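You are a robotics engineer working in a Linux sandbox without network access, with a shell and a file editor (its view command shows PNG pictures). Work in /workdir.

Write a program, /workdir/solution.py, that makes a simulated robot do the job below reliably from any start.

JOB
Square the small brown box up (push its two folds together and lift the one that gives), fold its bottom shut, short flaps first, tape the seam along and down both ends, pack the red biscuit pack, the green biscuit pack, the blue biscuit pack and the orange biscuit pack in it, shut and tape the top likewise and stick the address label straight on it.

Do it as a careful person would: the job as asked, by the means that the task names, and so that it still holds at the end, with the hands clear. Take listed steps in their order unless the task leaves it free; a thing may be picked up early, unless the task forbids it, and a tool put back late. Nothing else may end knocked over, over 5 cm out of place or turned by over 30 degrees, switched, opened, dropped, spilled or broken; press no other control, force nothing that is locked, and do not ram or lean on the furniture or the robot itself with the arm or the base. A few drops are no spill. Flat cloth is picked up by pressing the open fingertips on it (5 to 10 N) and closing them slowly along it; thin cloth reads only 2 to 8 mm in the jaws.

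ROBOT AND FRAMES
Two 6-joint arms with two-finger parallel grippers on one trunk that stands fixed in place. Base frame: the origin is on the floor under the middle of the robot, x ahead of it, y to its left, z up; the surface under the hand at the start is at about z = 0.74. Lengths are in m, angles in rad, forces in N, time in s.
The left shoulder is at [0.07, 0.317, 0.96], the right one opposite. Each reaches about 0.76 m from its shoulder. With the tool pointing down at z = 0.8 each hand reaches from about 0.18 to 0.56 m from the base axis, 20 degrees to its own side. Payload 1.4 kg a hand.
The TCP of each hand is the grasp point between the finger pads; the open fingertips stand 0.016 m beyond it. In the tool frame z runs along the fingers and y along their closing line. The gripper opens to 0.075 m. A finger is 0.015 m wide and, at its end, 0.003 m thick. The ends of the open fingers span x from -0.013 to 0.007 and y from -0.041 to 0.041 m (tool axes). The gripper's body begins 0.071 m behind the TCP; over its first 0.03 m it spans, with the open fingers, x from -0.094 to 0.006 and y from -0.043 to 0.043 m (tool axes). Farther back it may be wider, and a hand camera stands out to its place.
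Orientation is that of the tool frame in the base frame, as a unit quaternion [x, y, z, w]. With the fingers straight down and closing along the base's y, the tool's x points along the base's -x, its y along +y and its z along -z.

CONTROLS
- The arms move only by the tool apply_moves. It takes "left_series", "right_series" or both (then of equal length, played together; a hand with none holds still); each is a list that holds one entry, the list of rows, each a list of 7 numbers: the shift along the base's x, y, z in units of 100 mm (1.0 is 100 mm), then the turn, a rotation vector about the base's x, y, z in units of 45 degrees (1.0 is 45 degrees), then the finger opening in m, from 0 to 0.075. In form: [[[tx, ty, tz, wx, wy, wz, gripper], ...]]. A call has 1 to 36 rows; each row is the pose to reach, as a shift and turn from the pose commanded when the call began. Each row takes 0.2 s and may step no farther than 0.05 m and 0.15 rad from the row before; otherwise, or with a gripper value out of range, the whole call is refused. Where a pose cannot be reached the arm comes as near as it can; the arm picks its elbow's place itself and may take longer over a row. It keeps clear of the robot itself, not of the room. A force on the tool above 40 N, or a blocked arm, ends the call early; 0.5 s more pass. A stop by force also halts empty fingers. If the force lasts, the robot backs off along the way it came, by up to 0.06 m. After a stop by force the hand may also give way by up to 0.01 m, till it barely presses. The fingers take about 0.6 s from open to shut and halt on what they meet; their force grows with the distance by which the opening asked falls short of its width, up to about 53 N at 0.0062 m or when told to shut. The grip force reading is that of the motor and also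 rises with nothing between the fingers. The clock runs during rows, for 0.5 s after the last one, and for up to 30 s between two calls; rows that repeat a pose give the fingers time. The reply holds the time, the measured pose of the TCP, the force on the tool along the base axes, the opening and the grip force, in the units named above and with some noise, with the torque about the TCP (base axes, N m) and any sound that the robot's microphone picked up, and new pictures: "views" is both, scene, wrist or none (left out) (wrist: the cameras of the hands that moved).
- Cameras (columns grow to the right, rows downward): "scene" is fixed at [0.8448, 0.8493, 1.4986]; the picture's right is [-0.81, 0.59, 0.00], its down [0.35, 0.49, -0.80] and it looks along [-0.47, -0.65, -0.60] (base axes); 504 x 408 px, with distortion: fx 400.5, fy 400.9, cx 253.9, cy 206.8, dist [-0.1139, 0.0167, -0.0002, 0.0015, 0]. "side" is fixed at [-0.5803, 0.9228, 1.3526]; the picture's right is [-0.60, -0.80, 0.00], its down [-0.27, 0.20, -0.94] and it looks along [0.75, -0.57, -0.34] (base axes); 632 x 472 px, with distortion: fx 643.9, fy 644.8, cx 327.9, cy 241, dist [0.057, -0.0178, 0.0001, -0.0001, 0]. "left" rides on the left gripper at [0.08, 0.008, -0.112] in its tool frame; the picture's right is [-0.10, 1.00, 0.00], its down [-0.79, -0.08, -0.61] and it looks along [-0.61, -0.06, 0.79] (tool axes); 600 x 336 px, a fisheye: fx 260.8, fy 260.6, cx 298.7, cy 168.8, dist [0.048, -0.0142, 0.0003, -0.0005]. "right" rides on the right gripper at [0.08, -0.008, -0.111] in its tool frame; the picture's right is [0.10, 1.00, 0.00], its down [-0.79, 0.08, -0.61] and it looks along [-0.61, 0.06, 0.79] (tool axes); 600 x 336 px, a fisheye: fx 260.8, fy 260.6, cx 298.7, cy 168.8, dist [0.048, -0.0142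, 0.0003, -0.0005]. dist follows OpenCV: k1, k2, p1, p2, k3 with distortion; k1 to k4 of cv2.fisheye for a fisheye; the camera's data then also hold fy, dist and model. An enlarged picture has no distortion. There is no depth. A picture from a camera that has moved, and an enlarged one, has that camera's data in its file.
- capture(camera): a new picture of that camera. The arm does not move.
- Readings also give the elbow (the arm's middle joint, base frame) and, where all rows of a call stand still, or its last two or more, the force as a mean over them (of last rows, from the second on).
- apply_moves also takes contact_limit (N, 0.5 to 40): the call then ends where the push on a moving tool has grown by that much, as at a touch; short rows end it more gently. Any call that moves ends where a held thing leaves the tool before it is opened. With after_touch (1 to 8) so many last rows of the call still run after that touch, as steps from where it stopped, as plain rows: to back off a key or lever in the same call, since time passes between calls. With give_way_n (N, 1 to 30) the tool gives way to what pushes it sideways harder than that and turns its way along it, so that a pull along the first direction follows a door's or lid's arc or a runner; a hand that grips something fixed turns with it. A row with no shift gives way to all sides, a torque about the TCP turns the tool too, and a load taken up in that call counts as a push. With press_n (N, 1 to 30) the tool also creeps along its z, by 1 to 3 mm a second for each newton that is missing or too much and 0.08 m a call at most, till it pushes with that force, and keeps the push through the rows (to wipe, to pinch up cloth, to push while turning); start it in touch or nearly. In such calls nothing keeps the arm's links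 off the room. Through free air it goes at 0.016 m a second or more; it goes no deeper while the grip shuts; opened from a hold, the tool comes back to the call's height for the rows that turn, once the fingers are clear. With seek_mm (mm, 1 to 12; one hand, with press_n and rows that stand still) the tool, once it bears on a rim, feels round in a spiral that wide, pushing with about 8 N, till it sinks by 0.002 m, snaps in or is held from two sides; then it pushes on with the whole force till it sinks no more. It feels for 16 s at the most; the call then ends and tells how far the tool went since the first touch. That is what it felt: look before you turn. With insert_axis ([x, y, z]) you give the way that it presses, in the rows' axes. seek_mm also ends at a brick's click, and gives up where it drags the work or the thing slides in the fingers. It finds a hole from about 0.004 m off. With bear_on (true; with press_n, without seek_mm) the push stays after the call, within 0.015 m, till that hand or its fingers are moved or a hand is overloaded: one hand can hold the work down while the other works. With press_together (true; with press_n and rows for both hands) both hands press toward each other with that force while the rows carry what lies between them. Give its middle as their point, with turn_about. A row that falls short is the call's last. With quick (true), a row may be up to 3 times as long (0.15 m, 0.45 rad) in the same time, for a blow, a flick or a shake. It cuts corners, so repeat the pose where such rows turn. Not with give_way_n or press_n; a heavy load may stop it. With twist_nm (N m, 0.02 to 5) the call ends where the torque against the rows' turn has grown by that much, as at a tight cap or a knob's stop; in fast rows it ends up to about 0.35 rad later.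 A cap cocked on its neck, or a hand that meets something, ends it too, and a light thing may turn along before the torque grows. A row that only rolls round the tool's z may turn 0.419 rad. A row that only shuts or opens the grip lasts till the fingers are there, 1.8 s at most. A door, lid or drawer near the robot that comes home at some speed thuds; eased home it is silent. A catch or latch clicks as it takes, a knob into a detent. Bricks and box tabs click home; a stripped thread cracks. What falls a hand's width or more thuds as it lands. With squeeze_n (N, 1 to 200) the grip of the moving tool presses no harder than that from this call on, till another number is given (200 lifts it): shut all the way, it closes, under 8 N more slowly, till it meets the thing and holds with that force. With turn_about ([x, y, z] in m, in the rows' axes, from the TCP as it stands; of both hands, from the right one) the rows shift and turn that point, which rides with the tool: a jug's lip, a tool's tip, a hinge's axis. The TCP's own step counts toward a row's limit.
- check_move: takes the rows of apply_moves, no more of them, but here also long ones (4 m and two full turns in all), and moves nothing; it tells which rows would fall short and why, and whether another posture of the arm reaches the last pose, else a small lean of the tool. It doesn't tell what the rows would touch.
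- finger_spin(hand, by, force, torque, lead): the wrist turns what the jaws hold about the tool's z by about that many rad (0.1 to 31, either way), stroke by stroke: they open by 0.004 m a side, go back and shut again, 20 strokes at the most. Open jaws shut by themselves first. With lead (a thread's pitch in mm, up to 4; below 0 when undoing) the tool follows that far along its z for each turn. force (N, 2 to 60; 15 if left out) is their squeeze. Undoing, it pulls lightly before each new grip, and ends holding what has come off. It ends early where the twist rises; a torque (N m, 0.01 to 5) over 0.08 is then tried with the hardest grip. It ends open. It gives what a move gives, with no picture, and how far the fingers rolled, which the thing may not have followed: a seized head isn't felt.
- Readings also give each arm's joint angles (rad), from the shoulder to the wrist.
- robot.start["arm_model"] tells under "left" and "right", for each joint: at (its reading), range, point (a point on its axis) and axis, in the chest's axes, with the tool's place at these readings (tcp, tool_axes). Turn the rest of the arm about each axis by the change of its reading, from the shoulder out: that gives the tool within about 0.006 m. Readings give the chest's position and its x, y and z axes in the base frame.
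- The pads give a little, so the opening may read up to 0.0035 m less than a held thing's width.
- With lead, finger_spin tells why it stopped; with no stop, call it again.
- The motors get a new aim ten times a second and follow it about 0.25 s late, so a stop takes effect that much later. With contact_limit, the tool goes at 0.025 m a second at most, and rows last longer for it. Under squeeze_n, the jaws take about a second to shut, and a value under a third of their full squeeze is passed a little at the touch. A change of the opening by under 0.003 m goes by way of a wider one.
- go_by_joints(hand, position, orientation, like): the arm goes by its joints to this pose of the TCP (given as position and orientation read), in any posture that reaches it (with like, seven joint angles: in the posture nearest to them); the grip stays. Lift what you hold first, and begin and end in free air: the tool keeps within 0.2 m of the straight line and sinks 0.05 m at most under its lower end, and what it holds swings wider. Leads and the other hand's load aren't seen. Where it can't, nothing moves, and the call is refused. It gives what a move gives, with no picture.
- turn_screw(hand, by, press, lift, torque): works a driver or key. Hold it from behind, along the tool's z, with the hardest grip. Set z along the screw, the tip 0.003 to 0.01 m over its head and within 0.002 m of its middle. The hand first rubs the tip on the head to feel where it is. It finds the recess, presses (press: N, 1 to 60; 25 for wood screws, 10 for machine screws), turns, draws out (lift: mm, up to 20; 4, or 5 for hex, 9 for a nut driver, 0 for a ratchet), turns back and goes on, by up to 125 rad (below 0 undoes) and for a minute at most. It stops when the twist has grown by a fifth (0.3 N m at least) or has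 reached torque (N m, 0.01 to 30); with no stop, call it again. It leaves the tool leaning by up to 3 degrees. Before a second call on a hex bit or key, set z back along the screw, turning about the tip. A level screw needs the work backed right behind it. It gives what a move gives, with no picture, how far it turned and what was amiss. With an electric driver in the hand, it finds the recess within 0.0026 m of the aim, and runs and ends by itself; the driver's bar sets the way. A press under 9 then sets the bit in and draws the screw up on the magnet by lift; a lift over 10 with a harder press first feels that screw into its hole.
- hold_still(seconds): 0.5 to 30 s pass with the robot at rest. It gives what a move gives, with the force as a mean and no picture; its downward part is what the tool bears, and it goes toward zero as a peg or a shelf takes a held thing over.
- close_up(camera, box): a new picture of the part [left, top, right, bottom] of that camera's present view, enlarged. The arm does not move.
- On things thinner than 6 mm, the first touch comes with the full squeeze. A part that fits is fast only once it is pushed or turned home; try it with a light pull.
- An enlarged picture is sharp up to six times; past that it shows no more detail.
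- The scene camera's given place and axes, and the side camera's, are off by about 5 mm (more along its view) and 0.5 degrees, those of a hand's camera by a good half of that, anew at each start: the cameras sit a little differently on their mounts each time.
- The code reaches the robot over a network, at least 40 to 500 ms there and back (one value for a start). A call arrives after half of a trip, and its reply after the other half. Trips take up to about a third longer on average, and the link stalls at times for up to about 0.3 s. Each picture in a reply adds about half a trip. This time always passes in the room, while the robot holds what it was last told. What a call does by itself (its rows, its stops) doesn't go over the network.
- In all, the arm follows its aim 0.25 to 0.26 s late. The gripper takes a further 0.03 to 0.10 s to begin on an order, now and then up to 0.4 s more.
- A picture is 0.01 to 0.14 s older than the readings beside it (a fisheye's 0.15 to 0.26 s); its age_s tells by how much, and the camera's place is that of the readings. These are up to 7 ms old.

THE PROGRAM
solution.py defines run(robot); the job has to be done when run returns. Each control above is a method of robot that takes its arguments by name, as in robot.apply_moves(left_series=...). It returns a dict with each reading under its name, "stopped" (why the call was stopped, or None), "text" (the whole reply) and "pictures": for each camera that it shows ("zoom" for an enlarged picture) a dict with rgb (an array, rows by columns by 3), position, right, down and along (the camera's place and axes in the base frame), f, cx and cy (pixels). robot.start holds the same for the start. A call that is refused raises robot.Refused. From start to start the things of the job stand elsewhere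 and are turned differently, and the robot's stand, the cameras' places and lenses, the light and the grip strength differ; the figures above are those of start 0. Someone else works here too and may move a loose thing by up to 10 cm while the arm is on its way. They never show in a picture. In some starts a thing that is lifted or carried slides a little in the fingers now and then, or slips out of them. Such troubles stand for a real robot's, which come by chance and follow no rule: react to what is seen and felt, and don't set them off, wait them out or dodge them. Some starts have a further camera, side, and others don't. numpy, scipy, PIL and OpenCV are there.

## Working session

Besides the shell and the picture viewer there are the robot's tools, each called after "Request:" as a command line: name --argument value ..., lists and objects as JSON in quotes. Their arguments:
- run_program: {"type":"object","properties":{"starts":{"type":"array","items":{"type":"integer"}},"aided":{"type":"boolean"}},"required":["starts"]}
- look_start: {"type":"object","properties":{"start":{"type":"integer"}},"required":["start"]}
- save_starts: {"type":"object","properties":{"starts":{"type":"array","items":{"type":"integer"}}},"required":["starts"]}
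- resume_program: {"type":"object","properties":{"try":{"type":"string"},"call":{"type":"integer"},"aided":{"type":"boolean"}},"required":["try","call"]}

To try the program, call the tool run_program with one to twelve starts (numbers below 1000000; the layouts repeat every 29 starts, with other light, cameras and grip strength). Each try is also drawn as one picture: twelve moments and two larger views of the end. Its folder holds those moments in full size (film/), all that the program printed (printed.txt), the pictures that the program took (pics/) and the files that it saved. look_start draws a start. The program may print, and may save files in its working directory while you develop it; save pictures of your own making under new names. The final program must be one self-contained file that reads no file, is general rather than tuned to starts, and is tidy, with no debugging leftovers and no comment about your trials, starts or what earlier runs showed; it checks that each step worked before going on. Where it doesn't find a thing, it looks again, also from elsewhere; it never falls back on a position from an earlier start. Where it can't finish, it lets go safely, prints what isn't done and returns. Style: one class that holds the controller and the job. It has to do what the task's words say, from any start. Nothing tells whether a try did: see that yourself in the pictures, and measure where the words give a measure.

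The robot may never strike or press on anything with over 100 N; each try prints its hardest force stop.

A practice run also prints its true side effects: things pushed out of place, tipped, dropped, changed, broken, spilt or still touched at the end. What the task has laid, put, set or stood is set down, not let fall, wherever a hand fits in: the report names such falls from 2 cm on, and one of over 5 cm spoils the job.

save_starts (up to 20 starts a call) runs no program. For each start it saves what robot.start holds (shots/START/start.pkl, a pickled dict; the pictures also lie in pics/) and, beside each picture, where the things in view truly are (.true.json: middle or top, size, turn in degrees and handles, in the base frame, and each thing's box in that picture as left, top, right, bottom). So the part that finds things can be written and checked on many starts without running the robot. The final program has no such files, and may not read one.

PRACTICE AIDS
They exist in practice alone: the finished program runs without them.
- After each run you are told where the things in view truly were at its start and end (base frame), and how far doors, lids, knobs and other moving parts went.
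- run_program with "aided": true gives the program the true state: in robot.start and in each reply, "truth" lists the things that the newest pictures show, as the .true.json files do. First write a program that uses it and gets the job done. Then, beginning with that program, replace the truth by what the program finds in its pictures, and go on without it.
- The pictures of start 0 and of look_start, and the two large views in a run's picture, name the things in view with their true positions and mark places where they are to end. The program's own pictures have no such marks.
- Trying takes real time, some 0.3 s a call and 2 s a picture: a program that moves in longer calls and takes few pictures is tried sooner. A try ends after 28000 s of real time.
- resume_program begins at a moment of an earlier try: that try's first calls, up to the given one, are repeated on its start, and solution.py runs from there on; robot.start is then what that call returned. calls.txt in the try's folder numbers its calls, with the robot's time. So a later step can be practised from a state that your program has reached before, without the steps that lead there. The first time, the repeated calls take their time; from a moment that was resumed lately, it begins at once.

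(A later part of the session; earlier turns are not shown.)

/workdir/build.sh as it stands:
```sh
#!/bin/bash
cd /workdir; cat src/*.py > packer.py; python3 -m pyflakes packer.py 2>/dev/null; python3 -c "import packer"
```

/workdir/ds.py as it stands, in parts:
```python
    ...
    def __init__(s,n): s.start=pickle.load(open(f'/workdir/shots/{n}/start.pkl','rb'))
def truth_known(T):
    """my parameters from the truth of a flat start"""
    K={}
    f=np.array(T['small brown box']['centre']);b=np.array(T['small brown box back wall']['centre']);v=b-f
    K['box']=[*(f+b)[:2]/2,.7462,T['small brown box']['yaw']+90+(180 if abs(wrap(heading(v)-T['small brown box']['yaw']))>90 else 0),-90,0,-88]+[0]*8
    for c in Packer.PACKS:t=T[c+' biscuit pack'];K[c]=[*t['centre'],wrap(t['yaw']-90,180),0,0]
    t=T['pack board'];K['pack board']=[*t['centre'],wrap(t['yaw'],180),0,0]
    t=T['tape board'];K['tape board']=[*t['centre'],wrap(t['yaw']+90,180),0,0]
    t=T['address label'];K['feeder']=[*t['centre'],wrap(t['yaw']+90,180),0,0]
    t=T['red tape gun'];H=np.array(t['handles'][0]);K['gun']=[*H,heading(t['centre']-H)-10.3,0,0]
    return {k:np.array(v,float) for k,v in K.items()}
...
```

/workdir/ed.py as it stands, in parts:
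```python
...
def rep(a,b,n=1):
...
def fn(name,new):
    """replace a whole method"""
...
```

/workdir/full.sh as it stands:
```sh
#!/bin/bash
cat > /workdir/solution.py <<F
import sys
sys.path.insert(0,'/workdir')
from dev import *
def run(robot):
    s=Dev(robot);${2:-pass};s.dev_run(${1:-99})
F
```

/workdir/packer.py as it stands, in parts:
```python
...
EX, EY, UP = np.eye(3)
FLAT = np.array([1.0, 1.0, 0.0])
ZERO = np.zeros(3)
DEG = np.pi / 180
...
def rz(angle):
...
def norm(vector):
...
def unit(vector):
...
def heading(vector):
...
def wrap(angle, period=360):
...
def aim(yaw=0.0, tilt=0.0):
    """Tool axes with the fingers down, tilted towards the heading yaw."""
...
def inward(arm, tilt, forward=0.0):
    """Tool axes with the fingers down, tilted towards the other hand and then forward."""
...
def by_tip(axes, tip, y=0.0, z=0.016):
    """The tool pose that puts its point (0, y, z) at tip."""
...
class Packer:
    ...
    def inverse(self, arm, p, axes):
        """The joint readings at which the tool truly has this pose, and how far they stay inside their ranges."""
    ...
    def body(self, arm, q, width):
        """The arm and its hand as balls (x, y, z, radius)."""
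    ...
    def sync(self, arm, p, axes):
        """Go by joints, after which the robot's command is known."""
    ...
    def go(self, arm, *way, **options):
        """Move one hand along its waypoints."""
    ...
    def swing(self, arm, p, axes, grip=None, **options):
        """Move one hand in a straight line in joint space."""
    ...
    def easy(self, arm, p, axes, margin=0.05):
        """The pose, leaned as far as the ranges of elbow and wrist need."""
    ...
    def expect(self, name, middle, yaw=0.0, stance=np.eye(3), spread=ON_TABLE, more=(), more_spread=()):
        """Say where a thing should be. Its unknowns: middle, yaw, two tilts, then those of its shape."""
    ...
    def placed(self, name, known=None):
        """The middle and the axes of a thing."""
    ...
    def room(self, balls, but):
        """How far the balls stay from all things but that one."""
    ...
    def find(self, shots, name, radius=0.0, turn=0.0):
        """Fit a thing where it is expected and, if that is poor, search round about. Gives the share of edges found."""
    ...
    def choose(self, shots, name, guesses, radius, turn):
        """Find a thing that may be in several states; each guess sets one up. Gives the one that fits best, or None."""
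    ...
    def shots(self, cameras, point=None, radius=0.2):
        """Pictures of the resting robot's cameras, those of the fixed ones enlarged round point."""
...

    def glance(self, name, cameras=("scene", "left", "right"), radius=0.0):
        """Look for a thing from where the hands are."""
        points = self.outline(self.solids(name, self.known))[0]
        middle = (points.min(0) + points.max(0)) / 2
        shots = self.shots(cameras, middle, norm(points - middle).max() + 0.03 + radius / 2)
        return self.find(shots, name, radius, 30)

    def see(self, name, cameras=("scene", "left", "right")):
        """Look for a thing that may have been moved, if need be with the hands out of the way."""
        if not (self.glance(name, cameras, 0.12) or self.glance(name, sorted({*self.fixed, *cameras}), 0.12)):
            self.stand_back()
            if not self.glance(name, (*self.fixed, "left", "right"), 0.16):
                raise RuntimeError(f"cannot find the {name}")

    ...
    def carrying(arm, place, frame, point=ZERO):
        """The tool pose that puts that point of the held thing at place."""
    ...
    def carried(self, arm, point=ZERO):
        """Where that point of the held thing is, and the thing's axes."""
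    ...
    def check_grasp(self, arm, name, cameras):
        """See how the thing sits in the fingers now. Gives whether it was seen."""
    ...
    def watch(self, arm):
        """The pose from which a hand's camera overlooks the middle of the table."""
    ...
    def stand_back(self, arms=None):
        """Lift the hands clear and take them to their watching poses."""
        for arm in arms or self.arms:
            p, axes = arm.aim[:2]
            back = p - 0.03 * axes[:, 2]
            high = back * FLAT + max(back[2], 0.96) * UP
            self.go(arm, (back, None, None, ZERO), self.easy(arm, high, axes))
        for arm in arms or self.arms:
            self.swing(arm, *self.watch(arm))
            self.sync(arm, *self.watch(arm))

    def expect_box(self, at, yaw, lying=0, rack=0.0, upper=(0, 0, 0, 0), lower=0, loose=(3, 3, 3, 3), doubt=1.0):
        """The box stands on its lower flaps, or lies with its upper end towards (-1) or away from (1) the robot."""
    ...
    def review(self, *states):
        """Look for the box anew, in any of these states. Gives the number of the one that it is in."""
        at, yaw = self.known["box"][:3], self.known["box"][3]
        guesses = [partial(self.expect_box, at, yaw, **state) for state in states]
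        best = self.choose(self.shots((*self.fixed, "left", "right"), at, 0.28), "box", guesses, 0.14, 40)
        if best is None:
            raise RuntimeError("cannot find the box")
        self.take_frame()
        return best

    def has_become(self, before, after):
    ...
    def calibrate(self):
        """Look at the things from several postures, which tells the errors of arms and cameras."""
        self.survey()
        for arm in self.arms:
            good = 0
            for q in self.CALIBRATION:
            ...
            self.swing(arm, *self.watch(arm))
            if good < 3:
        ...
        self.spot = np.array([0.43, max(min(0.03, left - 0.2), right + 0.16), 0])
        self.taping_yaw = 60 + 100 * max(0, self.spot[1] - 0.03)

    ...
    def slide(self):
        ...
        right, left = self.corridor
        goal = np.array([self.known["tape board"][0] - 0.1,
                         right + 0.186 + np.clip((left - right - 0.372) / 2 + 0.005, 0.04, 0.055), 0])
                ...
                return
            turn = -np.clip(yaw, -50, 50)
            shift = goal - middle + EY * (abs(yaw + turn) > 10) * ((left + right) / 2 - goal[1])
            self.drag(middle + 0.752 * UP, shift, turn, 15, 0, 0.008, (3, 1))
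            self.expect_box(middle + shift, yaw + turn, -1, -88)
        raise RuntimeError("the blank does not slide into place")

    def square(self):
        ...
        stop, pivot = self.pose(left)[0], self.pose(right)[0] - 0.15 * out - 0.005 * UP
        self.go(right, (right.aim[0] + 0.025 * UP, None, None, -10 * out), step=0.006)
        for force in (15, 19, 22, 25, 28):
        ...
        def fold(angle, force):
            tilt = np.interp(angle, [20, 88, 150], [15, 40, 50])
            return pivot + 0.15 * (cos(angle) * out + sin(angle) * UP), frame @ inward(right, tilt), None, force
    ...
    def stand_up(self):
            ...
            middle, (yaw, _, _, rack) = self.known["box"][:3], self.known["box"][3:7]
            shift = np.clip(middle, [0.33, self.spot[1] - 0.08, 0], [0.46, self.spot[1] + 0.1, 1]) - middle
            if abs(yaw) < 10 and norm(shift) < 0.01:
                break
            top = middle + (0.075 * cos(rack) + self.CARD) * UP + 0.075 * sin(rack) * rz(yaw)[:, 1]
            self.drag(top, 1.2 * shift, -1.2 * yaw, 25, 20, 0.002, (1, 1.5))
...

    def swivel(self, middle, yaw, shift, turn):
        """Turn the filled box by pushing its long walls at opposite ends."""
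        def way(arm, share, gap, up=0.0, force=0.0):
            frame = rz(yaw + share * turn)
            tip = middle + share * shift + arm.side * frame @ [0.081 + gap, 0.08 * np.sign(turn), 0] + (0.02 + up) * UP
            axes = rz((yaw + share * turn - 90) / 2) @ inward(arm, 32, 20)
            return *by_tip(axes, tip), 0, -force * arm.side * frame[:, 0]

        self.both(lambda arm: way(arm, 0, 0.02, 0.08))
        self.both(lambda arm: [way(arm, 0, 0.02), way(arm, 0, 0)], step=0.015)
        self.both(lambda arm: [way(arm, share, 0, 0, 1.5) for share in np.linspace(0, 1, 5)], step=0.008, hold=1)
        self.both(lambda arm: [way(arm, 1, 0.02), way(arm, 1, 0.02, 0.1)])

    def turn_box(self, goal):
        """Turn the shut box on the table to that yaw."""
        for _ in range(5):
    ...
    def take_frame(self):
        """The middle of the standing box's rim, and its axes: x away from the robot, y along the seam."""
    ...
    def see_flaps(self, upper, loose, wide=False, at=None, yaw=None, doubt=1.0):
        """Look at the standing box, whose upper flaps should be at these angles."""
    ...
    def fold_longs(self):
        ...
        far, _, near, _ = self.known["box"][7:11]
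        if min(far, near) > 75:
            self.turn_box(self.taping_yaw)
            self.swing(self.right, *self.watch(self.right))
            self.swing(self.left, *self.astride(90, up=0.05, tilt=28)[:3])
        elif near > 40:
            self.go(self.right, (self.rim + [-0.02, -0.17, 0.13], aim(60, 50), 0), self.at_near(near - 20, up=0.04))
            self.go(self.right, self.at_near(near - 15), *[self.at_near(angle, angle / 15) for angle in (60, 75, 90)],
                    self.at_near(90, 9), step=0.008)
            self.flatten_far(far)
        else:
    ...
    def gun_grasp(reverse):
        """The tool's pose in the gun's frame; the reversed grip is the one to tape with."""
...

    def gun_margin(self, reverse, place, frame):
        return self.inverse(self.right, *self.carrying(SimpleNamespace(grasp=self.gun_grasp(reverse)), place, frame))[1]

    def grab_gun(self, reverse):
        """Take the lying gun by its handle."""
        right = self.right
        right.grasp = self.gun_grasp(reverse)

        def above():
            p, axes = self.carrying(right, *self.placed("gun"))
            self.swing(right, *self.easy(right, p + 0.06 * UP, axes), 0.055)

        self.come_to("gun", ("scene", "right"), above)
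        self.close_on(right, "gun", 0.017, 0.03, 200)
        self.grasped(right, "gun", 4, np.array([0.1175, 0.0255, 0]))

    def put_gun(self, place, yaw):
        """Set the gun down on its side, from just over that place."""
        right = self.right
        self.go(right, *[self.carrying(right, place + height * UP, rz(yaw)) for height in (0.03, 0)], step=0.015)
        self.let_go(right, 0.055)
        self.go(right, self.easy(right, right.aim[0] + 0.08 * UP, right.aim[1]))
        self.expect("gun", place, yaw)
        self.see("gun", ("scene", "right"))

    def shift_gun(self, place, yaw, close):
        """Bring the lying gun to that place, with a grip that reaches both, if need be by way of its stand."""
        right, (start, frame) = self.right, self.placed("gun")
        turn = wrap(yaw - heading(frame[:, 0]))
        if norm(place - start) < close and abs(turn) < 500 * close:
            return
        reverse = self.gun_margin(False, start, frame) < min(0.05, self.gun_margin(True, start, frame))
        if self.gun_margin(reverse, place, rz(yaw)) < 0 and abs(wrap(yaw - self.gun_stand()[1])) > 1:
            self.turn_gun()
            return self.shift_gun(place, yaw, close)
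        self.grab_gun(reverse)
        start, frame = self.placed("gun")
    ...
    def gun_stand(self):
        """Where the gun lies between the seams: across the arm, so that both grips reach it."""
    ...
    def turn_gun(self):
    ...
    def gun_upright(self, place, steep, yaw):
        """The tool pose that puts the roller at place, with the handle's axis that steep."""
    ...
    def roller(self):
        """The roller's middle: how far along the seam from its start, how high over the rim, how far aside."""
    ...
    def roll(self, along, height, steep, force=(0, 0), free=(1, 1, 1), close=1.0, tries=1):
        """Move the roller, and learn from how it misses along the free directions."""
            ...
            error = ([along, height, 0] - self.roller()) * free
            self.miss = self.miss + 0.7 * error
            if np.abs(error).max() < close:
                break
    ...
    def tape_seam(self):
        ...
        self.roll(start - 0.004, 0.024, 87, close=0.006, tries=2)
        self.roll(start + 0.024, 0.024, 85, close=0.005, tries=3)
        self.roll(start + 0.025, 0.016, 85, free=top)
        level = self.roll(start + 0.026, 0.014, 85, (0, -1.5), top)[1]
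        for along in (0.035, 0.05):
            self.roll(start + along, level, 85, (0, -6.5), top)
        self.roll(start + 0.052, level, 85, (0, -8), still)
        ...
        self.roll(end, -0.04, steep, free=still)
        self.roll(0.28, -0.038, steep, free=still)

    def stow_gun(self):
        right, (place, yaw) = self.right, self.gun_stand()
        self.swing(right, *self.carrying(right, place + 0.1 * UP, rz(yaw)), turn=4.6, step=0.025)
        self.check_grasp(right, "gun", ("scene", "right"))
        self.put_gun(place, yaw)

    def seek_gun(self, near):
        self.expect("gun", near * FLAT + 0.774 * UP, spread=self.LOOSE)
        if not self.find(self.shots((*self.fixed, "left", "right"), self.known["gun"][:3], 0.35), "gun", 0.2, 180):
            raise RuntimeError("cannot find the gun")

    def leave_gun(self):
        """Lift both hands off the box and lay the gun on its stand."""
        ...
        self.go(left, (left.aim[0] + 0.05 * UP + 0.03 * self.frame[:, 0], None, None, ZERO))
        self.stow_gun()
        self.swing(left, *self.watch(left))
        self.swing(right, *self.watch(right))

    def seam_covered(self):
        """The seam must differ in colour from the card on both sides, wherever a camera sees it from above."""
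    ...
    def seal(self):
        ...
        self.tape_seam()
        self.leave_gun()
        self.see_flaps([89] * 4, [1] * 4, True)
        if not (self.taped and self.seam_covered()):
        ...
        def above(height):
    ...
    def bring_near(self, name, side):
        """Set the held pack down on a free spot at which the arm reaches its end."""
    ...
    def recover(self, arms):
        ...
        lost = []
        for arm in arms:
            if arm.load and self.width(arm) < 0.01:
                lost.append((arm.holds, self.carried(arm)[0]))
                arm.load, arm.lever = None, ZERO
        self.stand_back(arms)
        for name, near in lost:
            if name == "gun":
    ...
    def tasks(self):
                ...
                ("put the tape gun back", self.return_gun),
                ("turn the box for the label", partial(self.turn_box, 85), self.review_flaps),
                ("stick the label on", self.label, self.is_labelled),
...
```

View /workdir/pics/a.png

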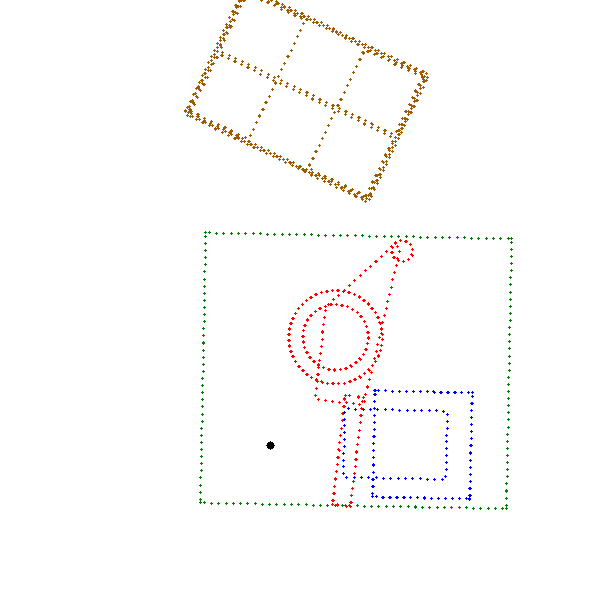

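```bash
cd /workdir && cp packer.py old/packer_071.py && cat > /tmp/e.py <<'E'
from ed import *
# stroke landing
rep('''        self.roll(start + 0.024, 0.024, 85, close=0.005, tries=3)
        self.roll(start + 0.025, 0.016, 85, free=top)
        level = self.roll(start + 0.026, 0.014, 85, (0, -1.5), top)[1]
        for along in (0.035, 0.05):
''','''        self.roll(start + 0.025, 0.024, 85, close=0.005, tries=3)
        self.roll(start + 0.032, 0.016, 85, free=top)
        level = self.roll(start + 0.034, 0.014, 85, (0, -1.5), top)[1]
        for along in (0.042, 0.05):
''')
rep('''            self.miss = self.miss + 0.7 * error
''','''            if norm(error) > (0.02 if any(force) else 0.035):
                raise RuntimeError("the roller is stuck")
            self.miss = np.clip(self.miss + 0.7 * error, -0.025, 0.025)
''')
rep('''        self.roll(0.28, -0.038, steep, free=still)
''','''        self.roll(0.28, -0.038, steep, free=still)
        self.go(right, self.gun_upright(self.rim + self.frame @ [0, 0.157, 0.045], 67, heading(-self.frame[:, 1])))
''')
fn('leave_gun','')
fn('stow_gun','''
    def stow_gun(self):
        """Lay the held gun on its stand; an upright one is first lifted over the box."""
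        right, (place, yaw) = self.right, self.gun_stand()
        if self.carried(right)[1][2, 0] < -0.5:
            rise = max(0, 0.04 - self.roller()[1])
            self.go(right, (right.aim[0] + rise * UP, None, None, ZERO),
                    self.gun_upright(np.array([0.46, self.spot[1] - 0.23, 0.95]), 75, -45))
        self.swing(right, *self.carrying(right, place + 0.1 * UP, rz(yaw)), turn=4.6, step=0.025)
        self.check_grasp(right, "gun", ("scene", "right"))
        self.put_gun(place, yaw)
''')
rep('''        self.leave_gun()
''','''        self.stow_gun()
        self.go(self.left, (self.left.aim[0] + 0.05 * UP + 0.03 * self.frame[:, 0], None, None, ZERO))
        for arm in self.arms:
            self.swing(arm, *self.watch(arm))
''')
rep('''        self.stand_back(arms)
        for name, near in lost:''','''        if self.right.load:
            self.stow_gun()
        self.stand_back(arms)
        for name, near in lost:''')
rep('''        for arm in arms:
            if arm.load and arm.holds == "gun":
                self.stow_gun()
            elif arm.load:
                self.bring_near(arm.holds, 1)
''','''        if self.left.load:
            self.bring_near(self.left.holds, 1)
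''')
rep('''            high = back * FLAT + max(back[2], 0.96) * UP
''','''            high = back * FLAT + max(back[2], 0.96, self.known.get("box", ZERO)[2] + 0.165) * UP
''')
rep('''            self.swing(arm, *self.watch(arm))
            self.sync(arm, *self.watch(arm))
''','''            self.swing(arm, *self.watch(arm))
            with suppress(self.robot.Refused):
                self.sync(arm, *self.watch(arm))
''')
# slide
rep('''        goal = np.array([self.known["tape board"][0] - 0.1,''','''        goal = np.array([max(self.known["tape board"][0] - 0.1, 0.355),''')
rep("[0.33, self.spot[1] - 0.08, 0]","[0.345, self.spot[1] - 0.08, 0]")
rep('''            if abs(yaw) < 10 and norm(shift) < 0.01:
                break
            top =''','''            if abs(yaw) < 10 and norm(shift) < 0.008:
                break
            shift += 0.01 * unit(shift)
            top =''')
fn('both','''
    def both(self, ways, arms=None, **options):
        """Move both hands, or these; ways(arm) gives each one's waypoints."""
        self.move(**{arm.name: ways(arm) for arm in arms or self.arms}, **options)
''')
fn('drag','''
    def drag(self, top, shift, turn, tilt, forward, depth, push, skew=0.0, alone=False):
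        """Move the box over the table with a fingertip of each hand on its top, or with the left one alone."""
        def way(arm, share, height, force=0):
            spoke = rz(skew + turn * (share - 0.5)) @ EY * 0.088 * arm.side * (not alone)
            axes = rz(turn * (share - 0.5) * (0.5 if forward else 1)) @ inward(arm, tilt, forward)
            along = unit(shift + np.cross(turn * DEG * UP, spoke))
            return *by_tip(axes, top + share * shift + spoke + height * UP), 0, force * (push[0] * along - push[1] * UP)

        move = partial(self.both, arms=[self.left] * alone)
        move(lambda arm: way(arm, 0, 0.04))
        move(lambda arm: way(arm, 0, -depth), step=0.012)
        move(lambda arm: [way(arm, share, -depth, 1) for share in np.linspace(0, 1, 7)], step=0.012, turn=2.9)
        move(lambda arm: way(arm, 1, 0.05))
''')
rep('''            turn = -np.clip(yaw, -50, 50)
            shift = goal - middle + EY * (abs(yaw + turn) > 10) * ((left + right) / 2 - goal[1])
            self.drag(middle + 0.752 * UP, shift, turn, 15, 0, 0.008, (3, 1))
''','''            alone = bool(norm(middle - [0.06, -0.3, 0]) > 0.63)  # beyond the right hand's reach
            if alone:
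                self.swing(self.right, *self.watch(self.right))
            turn = 0 if alone else -np.clip(yaw, -50, 50)
            shift = goal - middle + EY * (abs(yaw + turn) > 10) * ((left + right) / 2 - goal[1])
            self.drag(middle + 0.752 * UP, shift, turn, 15, 0, 0.008, (3, 1 + 2 * alone), alone=alone)
''')
# wide searches
rep('''    def glance(self, name, cameras=("scene", "left", "right"), radius=0.0):''','''    def glance(self, name, cameras=("scene", "left", "right"), radius=0.0, turn=30):''')
rep("        return self.find(shots, name, radius, 30)","        return self.find(shots, name, radius, turn)")
rep('''(*self.fixed, "left", "right"), 0.16):
                raise''','''(*self.fixed, "left", "right"), 0.22, 90):
                raise''')
rep('''        best = self.choose(self.shots((*self.fixed, "left", "right"), at, 0.28), "box", guesses, 0.14, 40)
        if best is None:
            raise RuntimeError("cannot find the box")
        self.take_frame()
        return best
''','''        for radius, turn in ((0.14, 40), (0.24, 90)):
            best = self.choose(self.shots((*self.fixed, "left", "right"), at, radius + 0.14), "box", guesses, radius, turn)
            if best is not None:
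                self.take_frame()
                return best
        raise RuntimeError("cannot find the box")
''')
rep("self.taping_yaw = 60 + 100 * max(0, self.spot[1] - 0.03)","self.taping_yaw = max(62, 57 + 100 * self.spot[1])")
fn('swivel','''
    def swivel(self, middle, yaw, shift, turn):
        """Turn the box by pushing its long walls at opposite ends. With no turn, shift it clamped between the hands."""
        def way(arm, share, gap, up=0.0, force=0.0):
            frame = rz(yaw + share * turn)
            tip = middle + share * shift + arm.side * frame @ [0.081 + gap, 0.08 * np.sign(turn), 0] + (0.02 + up) * UP
            axes = rz((yaw + share * turn - 90) / 2) @ inward(arm, 32, 20)
            return *by_tip(axes, tip), 0, -force * arm.side * frame[:, 0]

        self.both(lambda arm: way(arm, 0, 0.02, 0.08))
        self.both(lambda arm: [way(arm, 0, 0.02), way(arm, 0, 0)], step=0.015)
        self.both(lambda arm: [way(arm, share, 0, 0, 1.5 if turn else 4) for share in np.linspace(0, 1, 5)],
                  step=0.008, hold=1)
        self.both(lambda arm: [way(arm, 1, 0.02), way(arm, 1, 0.02, 0.1)])
''')
fn('turn_box','''
    def turn_box(self, goal, near=0.03):
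        """Bring the standing box to that yaw, and that near to its spot."""
        upper = np.minimum(self.known["box"][7:11], 89)
        for _ in range(5):
            middle, yaw = self.known["box"][:3], self.known["box"][3]
            shift, turn = (self.spot - middle) * FLAT, wrap(goal - yaw)
            if abs(turn) < 7 and norm(shift) < near:
                return
            if self.lower or min(upper) < 75:
                self.swivel(middle, yaw, shift, turn * (abs(turn) >= 7))
            else:
                more = np.clip(1.2 * turn + 6 * np.sign(turn), -70, 70)
                self.drag(middle + 0.05 * UP, shift, more, 25, 20, 0.002, (1, 1.5), max(0, yaw + more / 2 - 35))
            self.see_flaps(upper, [1] * 4, True, middle + 0.8 * shift, yaw + 0.85 * np.clip(turn, -60, 60), 2.5)
        raise RuntimeError("the box does not turn")
''')
rep("partial(self.turn_box, 85)","partial(self.turn_box, 85, 0.06)")
rep('''        if min(far, near) > 75:
            self.turn_box(self.taping_yaw)
            self.swing(self.right, *self.watch(self.right))
            self.swing''','''        if near > 40:
            self.turn_box(self.taping_yaw + 3)
            self.swing(self.right, *self.watch(self.right))
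        if min(far, near) > 75:
            self.swing''')
# gun out of a corner
fn('gun_margin','''
    def gun_margin(self, reverse, place, frame):
        """How far the arm's joints stay inside their ranges at this grip, or -1 if the hand has no room there."""
        q, margin = self.inverse(self.right, *self.carrying(SimpleNamespace(grasp=self.gun_grasp(reverse)), place, frame))
        return margin if self.room(self.body(self.right, q, 0.055), "gun") > -0.004 else -1

    def free_gun(self):
        """While no grip gets at the lying gun, draw it towards its stand with a fingertip on its hub."""
        def at(share, up, force=0):
            tip = hub + share * shift + up * UP
            return (*self.easy(self.right, *by_tip(aim(heading(tip - [0.06, -0.3, 0]), 20), tip)), 0,
                    force * (0.7 * unit(shift) - UP))

        for _ in range(4):
            middle, frame = self.placed("gun")
            if max(self.gun_margin(reverse, middle, frame) for reverse in (False, True)) > 0:
                return
            hub, shift = middle + frame @ [0.131, 0.028, 0.025], (self.gun_stand()[0] - middle) * FLAT
            shift *= min(1, 0.07 / norm(shift))
            self.swing(self.right, *at(0, 0.09)[:3])
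            self.go(self.right, at(0, 0.02), at(0, 0), at(0, -0.003, 8), at(1, -0.003, 8), at(1, 0), at(1, 0.09), step=0.01)
            self.expect("gun", middle + 0.8 * shift, heading(frame[:, 0]), spread=self.LOOSE)
            self.see("gun", ("scene", "right"))
        raise RuntimeError("cannot get at the gun")
''')
rep('''        right, (start, frame) = self.right, self.placed("gun")
        turn = wrap(yaw - heading(frame[:, 0]))
        if norm(place - start) < close and abs(turn) < 500 * close:
            return
''','''        self.free_gun()
        right, (start, frame) = self.right, self.placed("gun")
        turn = wrap(yaw - heading(frame[:, 0]))
        if norm(place - start) < close and abs(turn) < 500 * close:
            return
''')
rep('''        def above():
            p, axes = self.carrying(right, *self.placed("gun"))
''','''        def above():
            if self.gun_margin(reverse, *self.placed("gun")) < -0.05:
                raise RuntimeError("the gun lies out of this grip's way")
            p, axes = self.carrying(right, *self.placed("gun"))
''')
E
PYTHONPATH=.:$PYTHONPATH python3 /tmp/e.py && ./build.sh && grep -n "gun_home" src/*.py
```

```text
src/10_base.py:128:        self.things, self.shapes, self.heard, self.retaken, self.gun_home = {}, dict(self.SHAPES), [], [], None
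src/70_tape.py:69:        self.gun_home = self.gun_home or (start, heading(frame[:, 0]))
src/70_tape.py:85:            self.shift_gun(*self.gun_home, 0.015)
src/90_run.py:70:                if self.gun_home:
```

```bash
cd /workdir && cat > /tmp/e.py <<'E'
from ed import *
rep('''        if self.gun_margin(reverse, place, rz(yaw)) < 0 and abs(wrap(yaw - self.gun_stand()[1])) > 1:
            self.turn_gun()
            return self.shift_gun(place, yaw, close)
''','''        if reverse and self.gun_margin(True, place, rz(yaw)) < 0 and abs(wrap(yaw - self.gun_stand()[1])) > 1:
            self.shift_gun(*self.gun_stand(), 0.01)
            reverse = False
''')
rep('"gun") > -0.004 else -1','"gun") > -0.006 else -1')
E
PYTHONPATH=.:$PYTHONPATH python3 /tmp/e.py && ./build.sh; for r in runs/071_start* runs/069_start*; do echo -n "${r:9} "; grep -E "square:90[0-9]|square:89[0-9]|square:88[0-9]" $r/moves.txt | awk '{print $2}' | sort | uniq -c | sort -rn | head -1 | tr '\n' ' '; sed -n '/^== 1 /,/^== 2 /p' $r/log.txt | grep -E "find box .* 7[5-9][0-9]\] ypr|RETRY" | sed -E 's/.*at \[([0-9]+) .*rack (-?[0-9]+).* th ([0-9]+).*/\1:\2(\3)/; s/RETRY.*/X/' | tr '\n' ' '; echo; done; grep -E "^\[(6[0-9]|9[6-9]|10[0-6]|13[0-9]|14[0-9])\] square" runs/071_start62/moves.txt | cut -c1-170
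```

```text
start12       2 square:903 412:-88(2) 412:-78(12) 
start13       2 square:903 319:-89(2) 321:-77(13) 
start14       2 square:903 425:-88(2) 426:-78(12) 
start15       2 square:903 X X X 370:-89(2) 370:-79(12) 
start16       2 square:903 358:-88(2) 359:-78(12) 
start17       2 square:903 459:-88(3) 460:-79(11) 
start18       2 square:903 367:-88(2) 367:-79(11) 
start60       2 square:903 408:-88(2) 407:-80(11) 
start62       6 square:903 390:-88(2) X 396:-88(2) X 397:-88(2) 396:-79(12) 
start63       2 square:903 403:-89(2) 404:-80(11) 
start65       3 square:903 363:-88(2) 364:-87(2) 365:-77(13) 
start67       2 square:903 409:-88(2) 410:-79(13) 
start29       2 square:903 335:-88(2) 337:-77(12) 
start30       2 square:903 357:-88(2) 358:-78(11) 
start31       2 square:903 414:-88(2) 414:-80(12) 
start32       2 square:903 357:-87(2) 357:-79(12) 
start33       2 square:903 385:-88(2) 385:-79(12) 
start34       2 square:903 405:-89(2) 405:-79(12) 
start35       6 square:903 385:-88(2) 385:-89(2) X 376:-88(2) 376:-88(3) 376:-79(12) 
start36       3 square:903 339:-87(2) 339:-87(2) 339:-77(12) 
start37       2 square:903 382:-88(2) 381:-78(13) 
start38       2 square:903 413:-88(2) 414:-78(12) 
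start39       2 square:903 359:-88(2) 359:-78(12) 
start40       2 square:903 418:-87(2) 418:-77(13) 
[60] square:893 L [396 328 757] e[0 1 11] 1° w0 F[1 1 9] R [384 -71 760] e[-3 -1 8] 1° w15 F[-0 -1 7]
[61] square:895 R [389 -49 762] e[2 -8 9] 2° w15 F[-6 -8 6]
[62] square:899 L [394 326 757] e[-1 -3 0] 1° w0 F[-0 9 11] R [390 -43 763] e[1 6 1] 1° w15 F[-5 -10 3]
[63] square:901 R [391 -42 785] e[2 7 -2] 1° w16 F[-2 -8 -4]
[64] square:903 L [394 324 757] e[-1 -4 1] 1° w0 F[0 15 10] R [392 -40 790] e[3 9 3] 1° w16 F[-0 -12 -4]
[69] square:903 L [395 329 758] e[0 0 0] 0° w0 F[-0 2 2] R [389 -42 790] e[0 0 0] 0° w15 F[0 -1 -0]
[96] square:892 L [397 332 804] e[-1 0 -0] 1° w0 F[-6 -2 1] R [388 -67 816] e[-2 -0 -2] 0° w15 F[2 2 1]
[97] square:893 L [398 332 756] e[-0 -0 10] 1° w0 F[-2 1 9] R [388 -67 761] e[-2 0 8] 1° w15 F[-0 -0 8]
[98] square:895 R [391 -47 762] e[-0 -11 9] 2° w15 F[-6 -8 7]
[99] square:899 L [398 329 757] e[-0 -2 1] 1° w0 F[5 12 10] R [393 -39 763] e[2 9 2] 1° w15 F[2 -6 4]
[100] square:901 R [395 -39 786] e[4 9 -1] 1° w15 F[0 -7 -4]
[101] square:903 L [398 328 757] e[-0 -3 1] 2° w0 F[3 15 10] R [395 -36 789] e[4 11 3] 1° w16 F[-2 -13 -3]
[106] square:903 L [398 332 757] e[0 0 0] 0° w0 F[0 1 1] R [394 -40 788] e[0 0 0] 0° w15 F[1 -1 0]
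[133] square:892 L [399 328 804] e[-0 2 -0] 1° w0 F[-7 -2 -0] R [386 -73 813] e[-3 0 -6] 1° w15 F[5 3 -1]
[134] square:893 L [398 327 757] e[-2 1 10] 1° w0 F[-1 0 9] R [387 -72 760] e[-3 1 8] 1° w15 F[0 -0 7]
[135] square:895 R [389 -54 761] e[-1 -11 9] 2° w15 F[-7 -8 8]
[136] square:899 L [398 324 757] e[-0 -3 1] 2° w0 F[5 11 11] R [392 -44 762] e[3 10 1] 1° w15 F[2 -6 5]
[137] square:901 R [393 -44 787] e[4 10 1] 2° w15 F[1 -6 -4]
[138] square:903 L [397 323 758] e[-1 -4 2] 2° w0 F[2 16 11] R [393 -42 788] e[4 12 2] 2° w16 F[1 -10 -4]
[143] square:903 L [397 323 758] e[-1 -4 2] 2° w0 F[-1 20 11] R [393 -41 788] e[4 13 2] 2° w16 F[3 -12 -3]
[148] square:915 L [398 328 757] e[0 1 1] 1° w0 F[-1 3 7] R [394 95 911] e[-1 -5 3] 1° w15 F[-7 -11 5]
[149] square:919 L [395 326 762] e[-2 2 -4] 1° w0 F[5 9 -4]
```

```bash
cd /workdir && cat > /tmp/e.py <<'E'
from ed import *
rep('''(right.aim[0] + 0.025 * UP, None, None, -10 * out), step=0.006)''','''(right.aim[0] + 0.025 * UP, frame @ inward(right, 28), None, -10 * out), step=0.006)''')
rep("np.interp(angle, [20, 88, 150], [15, 40, 50])","np.interp(angle, [20, 45, 88, 150], [24, 25, 40, 50])")
E
PYTHONPATH=.:$PYTHONPATH python3 /tmp/e.py && ./build.sh; sed -i "s/def truth_known/def truth_known/" ds.py; timeout 280 python3 mock.py 0 3 5 6 7 2>&1 | tail -50; ./full.sh 3
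```

```text
1 square:899 l blue x1 5:-5
1 square:905 l blue x1 5:-5
1 square:909 l blue x1 5:-5
1 square:921 l blue x1 5:-5
1 square:925 l blue x1 5:-2
1 square:926 l blue x1 5:3
1 come_to:695 r lean x1 6:-4
1 drag:865 r lean x1 6:-16
1 drag:866 r lean x1 6:-16
1 drag:867 r lean x1 6:-15
1 square:899 l green x1 7:2
1 square:905 l green x1 7:2
1 square:909 l green x1 7:2
1 square:921 l green x1 7:2
1 square:925 l green x1 7:2
7 tip:965 r gun x1 7:-0
7 tip:966 r gun x1 7:2
```

Request:
run_program --starts '[62,35,65,36,7,13,15,44,42,73,63,34]' --aided true

```text
start 62: the program ran to its end; ended at 186 s after 98 calls; force stops 0; side effects: none; picture: runs/072_start62/film.png
truly, at the start (base frame, m): small brown box middle [0.465, 0.202, 0.742], turned -98.0 degrees; red biscuit pack middle [0.399, 0.496, 0.767], turned -3.0 degrees; small brown box inside top [0.424, 0.208, 0.818], turned -98.0 degrees; green biscuit pack middle [0.401, 0.4, 0.767], turned 0.0 degrees; blue biscuit pack middle [0.543, 0.499, 0.767], turned 3.0 degrees; orange biscuit pack middle [0.545, 0.403, 0.767], turned 6.0 degrees; address label middle [0.534, -0.34, 0.823], turned -91.0 degrees; small brown box back bottom flap middle [0.358, 0.066, 0.751], turned to 0.0 degrees (shut 90.0, open 0.0); small brown box left bottom flap middle [0.389, 0.248, 0.748], turned to 0.0 degrees (shut 90.0, open 0.0); small brown box front bottom flap middle [0.38, 0.214, 0.742], turned to 0.0 degrees (shut 90.0, open 0.0); small brown box back wall middle [0.444, 0.054, 0.751], turned to 178.0 degrees (shut 90.0, open 0.0); pack board middle [0.472, 0.449, 0.744], turned -89.0 degrees; small brown box left wall middle [0.47, 0.237, 0.748], turned to 2.0 degrees (shut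 90.0, open 0.0); small brown box back top flap middle [0.529, 0.041, 0.751], turned to 0.0 degrees (shut 90.0, open 0.0); small brown box left top flap middle [0.552, 0.225, 0.748], turned to 0.0 degrees (shut 90.0, open 0.0); red tape gun middle [0.492, -0.177, 0.777], turned 4.0 degrees
truly, at the end (base frame, m): small brown box middle [0.349, 0.049, 0.864], turned -92.0 degrees; red biscuit pack middle [0.399, 0.496, 0.767], turned -3.0 degrees; green biscuit pack middle [0.401, 0.4, 0.767], turned 0.0 degrees; blue biscuit pack middle [0.543, 0.499, 0.767], turned 3.0 degrees; orange biscuit pack middle [0.545, 0.403, 0.767], turned 6.0 degrees; address label middle [0.534, -0.34, 0.823], turned -91.0 degrees; small brown box right wall middle [0.422, -0.061, 0.864], turned to 93.0 degrees (shut 90.0, open 0.0); small brown box left wall middle [0.43, 0.163, 0.864], turned to 93.0 degrees (shut 90.0, open 0.0); small brown box right bottom flap middle [0.422, -0.061, 0.946], turned to 0.0 degrees (shut 90.0, open 0.0); small brown box left bottom flap middle [0.43, 0.163, 0.946], turned to 0.0 degrees (shut 90.0, open 0.0); small brown box right top flap middle [0.422, -0.061, 0.782], turned to 0.0 degrees (shut 90.0, open 0.0); small brown box left top flap middle [0.43, 0.162, 0.782], turned to 1.2 degrees (shut 90.0, open 0.0); red tape gun middle [0.492, -0.177, 0.777], turned 4.0 degrees; small brown box back wall middle [0.503, 0.052, 0.864], turned to 87.0 degrees (shut 90.0, open 0.0); small brown box back bottom flap middle [0.503, 0.052, 0.95], turned to 0.0 degrees (shut 90.0, open 0.0); small brown box front bottom flap middle [0.349, 0.049, 0.95], turned to 0.1 degrees (shut 90.0, open 0.0)
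truly, parts that move: small brown box back bottom flap turns from 90 (shut) to 0 (open) degrees: 0 at the start, 0 to 0 on the way, 0 at the end; small brown box left bottom flap turns from 90 (shut) to 0 (open) degrees: 0 at the start, 0 to 0 on the way, 0 at the end; small brown box front bottom flap turns from 90 (shut) to 0 (open) degrees: 0 at the start, 0 to 0.1 on the way, 0.1 at the end; small brown box back wall turns from 90 (shut) to 0 (open) degrees: 178 at the start, 45 to 178 on the way, 87 at the end; small brown box left wall turns from 90 (shut) to 0 (open) degrees: 2 at the start, 2 to 135 on the way, 93 at the end; small brown box back top flap turns from 90 (shut) to 0 (open) degrees: 0 at the start, 0 to 0 on the way, 0 at the end; small brown box left top flap turns from 90 (shut) to 0 (open) degrees: 0 at the start, 0 to 4.6 on the way, 1.2 at the end; small brown box front top flap turns from 90 (shut) to 0 (open) degrees: 0 at the start, 0 to 0.1 on the way, 0.1 at the end

start 35: the program ran to its end; ended at 215 s after 112 calls; force stops 0; side effects: none; picture: runs/072_start35/film.png
truly, at the start (base frame, m): small brown box middle [0.507, 0.176, 0.742], turned -73.0 degrees; red biscuit pack middle [0.533, 0.61, 0.767], turned -66.0 degrees; small brown box inside top [0.467, 0.164, 0.818], turned -73.0 degrees; green biscuit pack middle [0.449, 0.564, 0.767], turned -63.0 degrees; blue biscuit pack middle [0.602, 0.483, 0.767], turned -60.0 degrees; orange biscuit pack middle [0.517, 0.437, 0.767], turned -57.0 degrees; address label middle [0.535, -0.385, 0.823], turned -88.0 degrees; small brown box back bottom flap middle [0.469, 0.007, 0.751], turned to 0.0 degrees (shut 90.0, open 0.0); small brown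 box right bottom flap middle [0.483, -0.025, 0.744], turned to -0.0 degrees (shut 90.0, open 0.0); small brown box front bottom flap middle [0.425, 0.151, 0.742], turned to 0.0 degrees (shut 90.0, open 0.0); small brown box left bottom flap middle [0.418, 0.185, 0.748], turned to 0.0 degrees (shut 90.0, open 0.0); small brown box back wall middle [0.551, 0.033, 0.751], turned to 178.0 degrees (shut 90.0, open 0.0); red tape gun middle [0.482, -0.224, 0.777], turned 7.0 degrees; small brown box left wall middle [0.497, 0.209, 0.748], turned to 2.0 degrees (shut 90.0, open 0.0); pack board middle [0.525, 0.523, 0.744], turned -152.0 degrees; small brown box back top flap middle [0.634, 0.058, 0.751], turned to 0.0 degrees (shut 90.0, open 0.0)
truly, at the end (base frame, m): small brown box middle [0.36, 0.022, 0.864], turned -91.0 degrees; red biscuit pack middle [0.533, 0.61, 0.767], turned -66.0 degrees; small brown box inside top [0.436, 0.021, 0.906], turned -91.0 degrees; green biscuit pack middle [0.449, 0.564, 0.767], turned -63.0 degrees; blue biscuit pack middle [0.602, 0.483, 0.767], turned -60.0 degrees; orange biscuit pack middle [0.517, 0.437, 0.767], turned -57.0 degrees; address label middle [0.535, -0.385, 0.823], turned -88.0 degrees; small brown box right wall middle [0.435, -0.088, 0.864], turned to 91.9 degrees (shut 90.0, open 0.0); small brown box left wall middle [0.438, 0.135, 0.864], turned to 91.9 degrees (shut 90.0, open 0.0); small brown box right bottom flap middle [0.434, -0.088, 0.946], turned to 0.0 degrees (shut 90.0, open 0.0); small brown box left bottom flap middle [0.438, 0.135, 0.946], turned to 0.0 degrees (shut 90.0, open 0.0); small brown box right top flap middle [0.434, -0.088, 0.782], turned to 0.0 degrees (shut 90.0, open 0.0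); small brown box left top flap middle [0.438, 0.134, 0.782], turned to 1.3 degrees (shut 90.0, open 0.0); red tape gun middle [0.482, -0.224, 0.777], turned 7.0 degrees; small brown box back wall middle [0.513, 0.025, 0.864], turned to 88.1 degrees (shut 90.0, open 0.0); small brown box back bottom flap middle [0.513, 0.025, 0.95], turned to 0.0 degrees (shut 90.0, open 0.0)
truly, parts that move: small brown box back bottom flap turns from 90 (shut) to 0 (open) degrees: 0 at the start, 0 to 0 on the way, 0 at the end; small brown box right bottom flap turns from 90 (shut) to 0 (open) degrees: -0 at the start, -0 to -0 on the way, 0 at the end; small brown box front bottom flap turns from 90 (shut) to 0 (open) degrees: 0 at the start, 0 to 0.2 on the way, 0.2 at the end; small brown box left bottom flap turns from 90 (shut) to 0 (open) degrees: 0 at the start, 0 to 0 on the way, 0 at the end; small brown box back wall turns from 90 (shut) to 0 (open) degrees: 178 at the start, 45 to 178 on the way, 88.1 at the end; small brown box left wall turns from 90 (shut) to 0 (open) degrees: 2 at the start, 2 to 135 on the way, 91.9 at the end; small brown box back top flap turns from 90 (shut) to 0 (open) degrees: 0 at the start, 0 to 0 on the way, 0 at the end; small brown box front top flap turns from 90 (shut) to 0 (open) degrees: 0 at the start, 0 to 0 on the way, 0 at the end

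start 65: the program ran to its end; ended at 198 s after 107 calls; force stops 0; side effects: none; picture: runs/072_start65/film.png
truly, at the start (base frame, m): small brown box middle [0.491, 0.137, 0.742], turned -119.0 degrees; red biscuit pack middle [0.379, 0.447, 0.767], turned 50.0 degrees; small brown box inside top [0.454, 0.157, 0.818], turned -119.0 degrees; green biscuit pack middle [0.457, 0.39, 0.767], turned 53.0 degrees; blue biscuit pack middle [0.464, 0.563, 0.767], turned 56.0 degrees; orange biscuit pack middle [0.541, 0.507, 0.767], turned 59.0 degrees; address label middle [0.496, -0.378, 0.823], turned -88.0 degrees; small brown box right bottom flap middle [0.329, 0.016, 0.744], turned to -0.0 degrees (shut 90.0, open 0.0); small brown box back bottom flap middle [0.342, 0.048, 0.751], turned to 0.0 degrees (shut 90.0, open 0.0); small brown box back wall middle [0.418, 0.006, 0.751], turned to 178.0 degrees (shut 90.0, open 0.0); small brown box back top flap middle [0.493, -0.036, 0.751], turned to 0.0 degrees (shut 90.0, open 0.0); small brown box left bottom flap middle [0.436, 0.208, 0.748], turned to 0.0 degrees (shut 90.0, open 0.0); small brown box front bottom flap middle [0.416, 0.179, 0.742], turned to 0.0 degrees (shut 90.0, open 0.0); red tape gun middle [0.445, -0.217, 0.777], turned 7.0 degrees; pack board middle [0.46, 0.477, 0.744], turned -36.0 degrees; small brown box left wall middle [0.508, 0.167, 0.748], turned to 2.0 degrees (shut 90.0, open 0.0)
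truly, at the end (base frame, m): small brown box middle [0.345, 0.021, 0.864], turned -91.0 degrees; red biscuit pack middle [0.379, 0.447, 0.767], turned 50.0 degrees; small brown box inside top [0.421, 0.02, 0.906], turned -91.0 degrees; green biscuit pack middle [0.457, 0.39, 0.767], turned 53.0 degrees; blue biscuit pack middle [0.464, 0.563, 0.767], turned 56.0 degrees; orange biscuit pack middle [0.541, 0.507, 0.767], turned 59.0 degrees; address label middle [0.496, -0.378, 0.823], turned -88.0 degrees; small brown box right wall middle [0.42, -0.089, 0.864], turned to 92.1 degrees (shut 90.0, open 0.0); small brown box left wall middle [0.423, 0.135, 0.864], turned to 92.1 degrees (shut 90.0, open 0.0); small brown box right bottom flap middle [0.42, -0.089, 0.946], turned to 0.0 degrees (shut 90.0, open 0.0); small brown box left bottom flap middle [0.423, 0.135, 0.946], turned to 0.0 degrees (shut 90.0, open 0.0); small brown box left top flap middle [0.423, 0.134, 0.782], turned to 1.3 degrees (shut 90.0, open 0.0); small brown box right top flap middle [0.42, -0.089, 0.782], turned to 0.0 degrees (shut 90.0, open 0.0); red tape gun middle [0.445, -0.217, 0.777], turned 7.0 degrees; small brown box back wall middle [0.498, 0.025, 0.864], turned to 87.9 degrees (shut 90.0, open 0.0); small brown box back bottom flap middle [0.498, 0.025, 0.95], turned to 0.0 degrees (shut 90.0, open 0.0)
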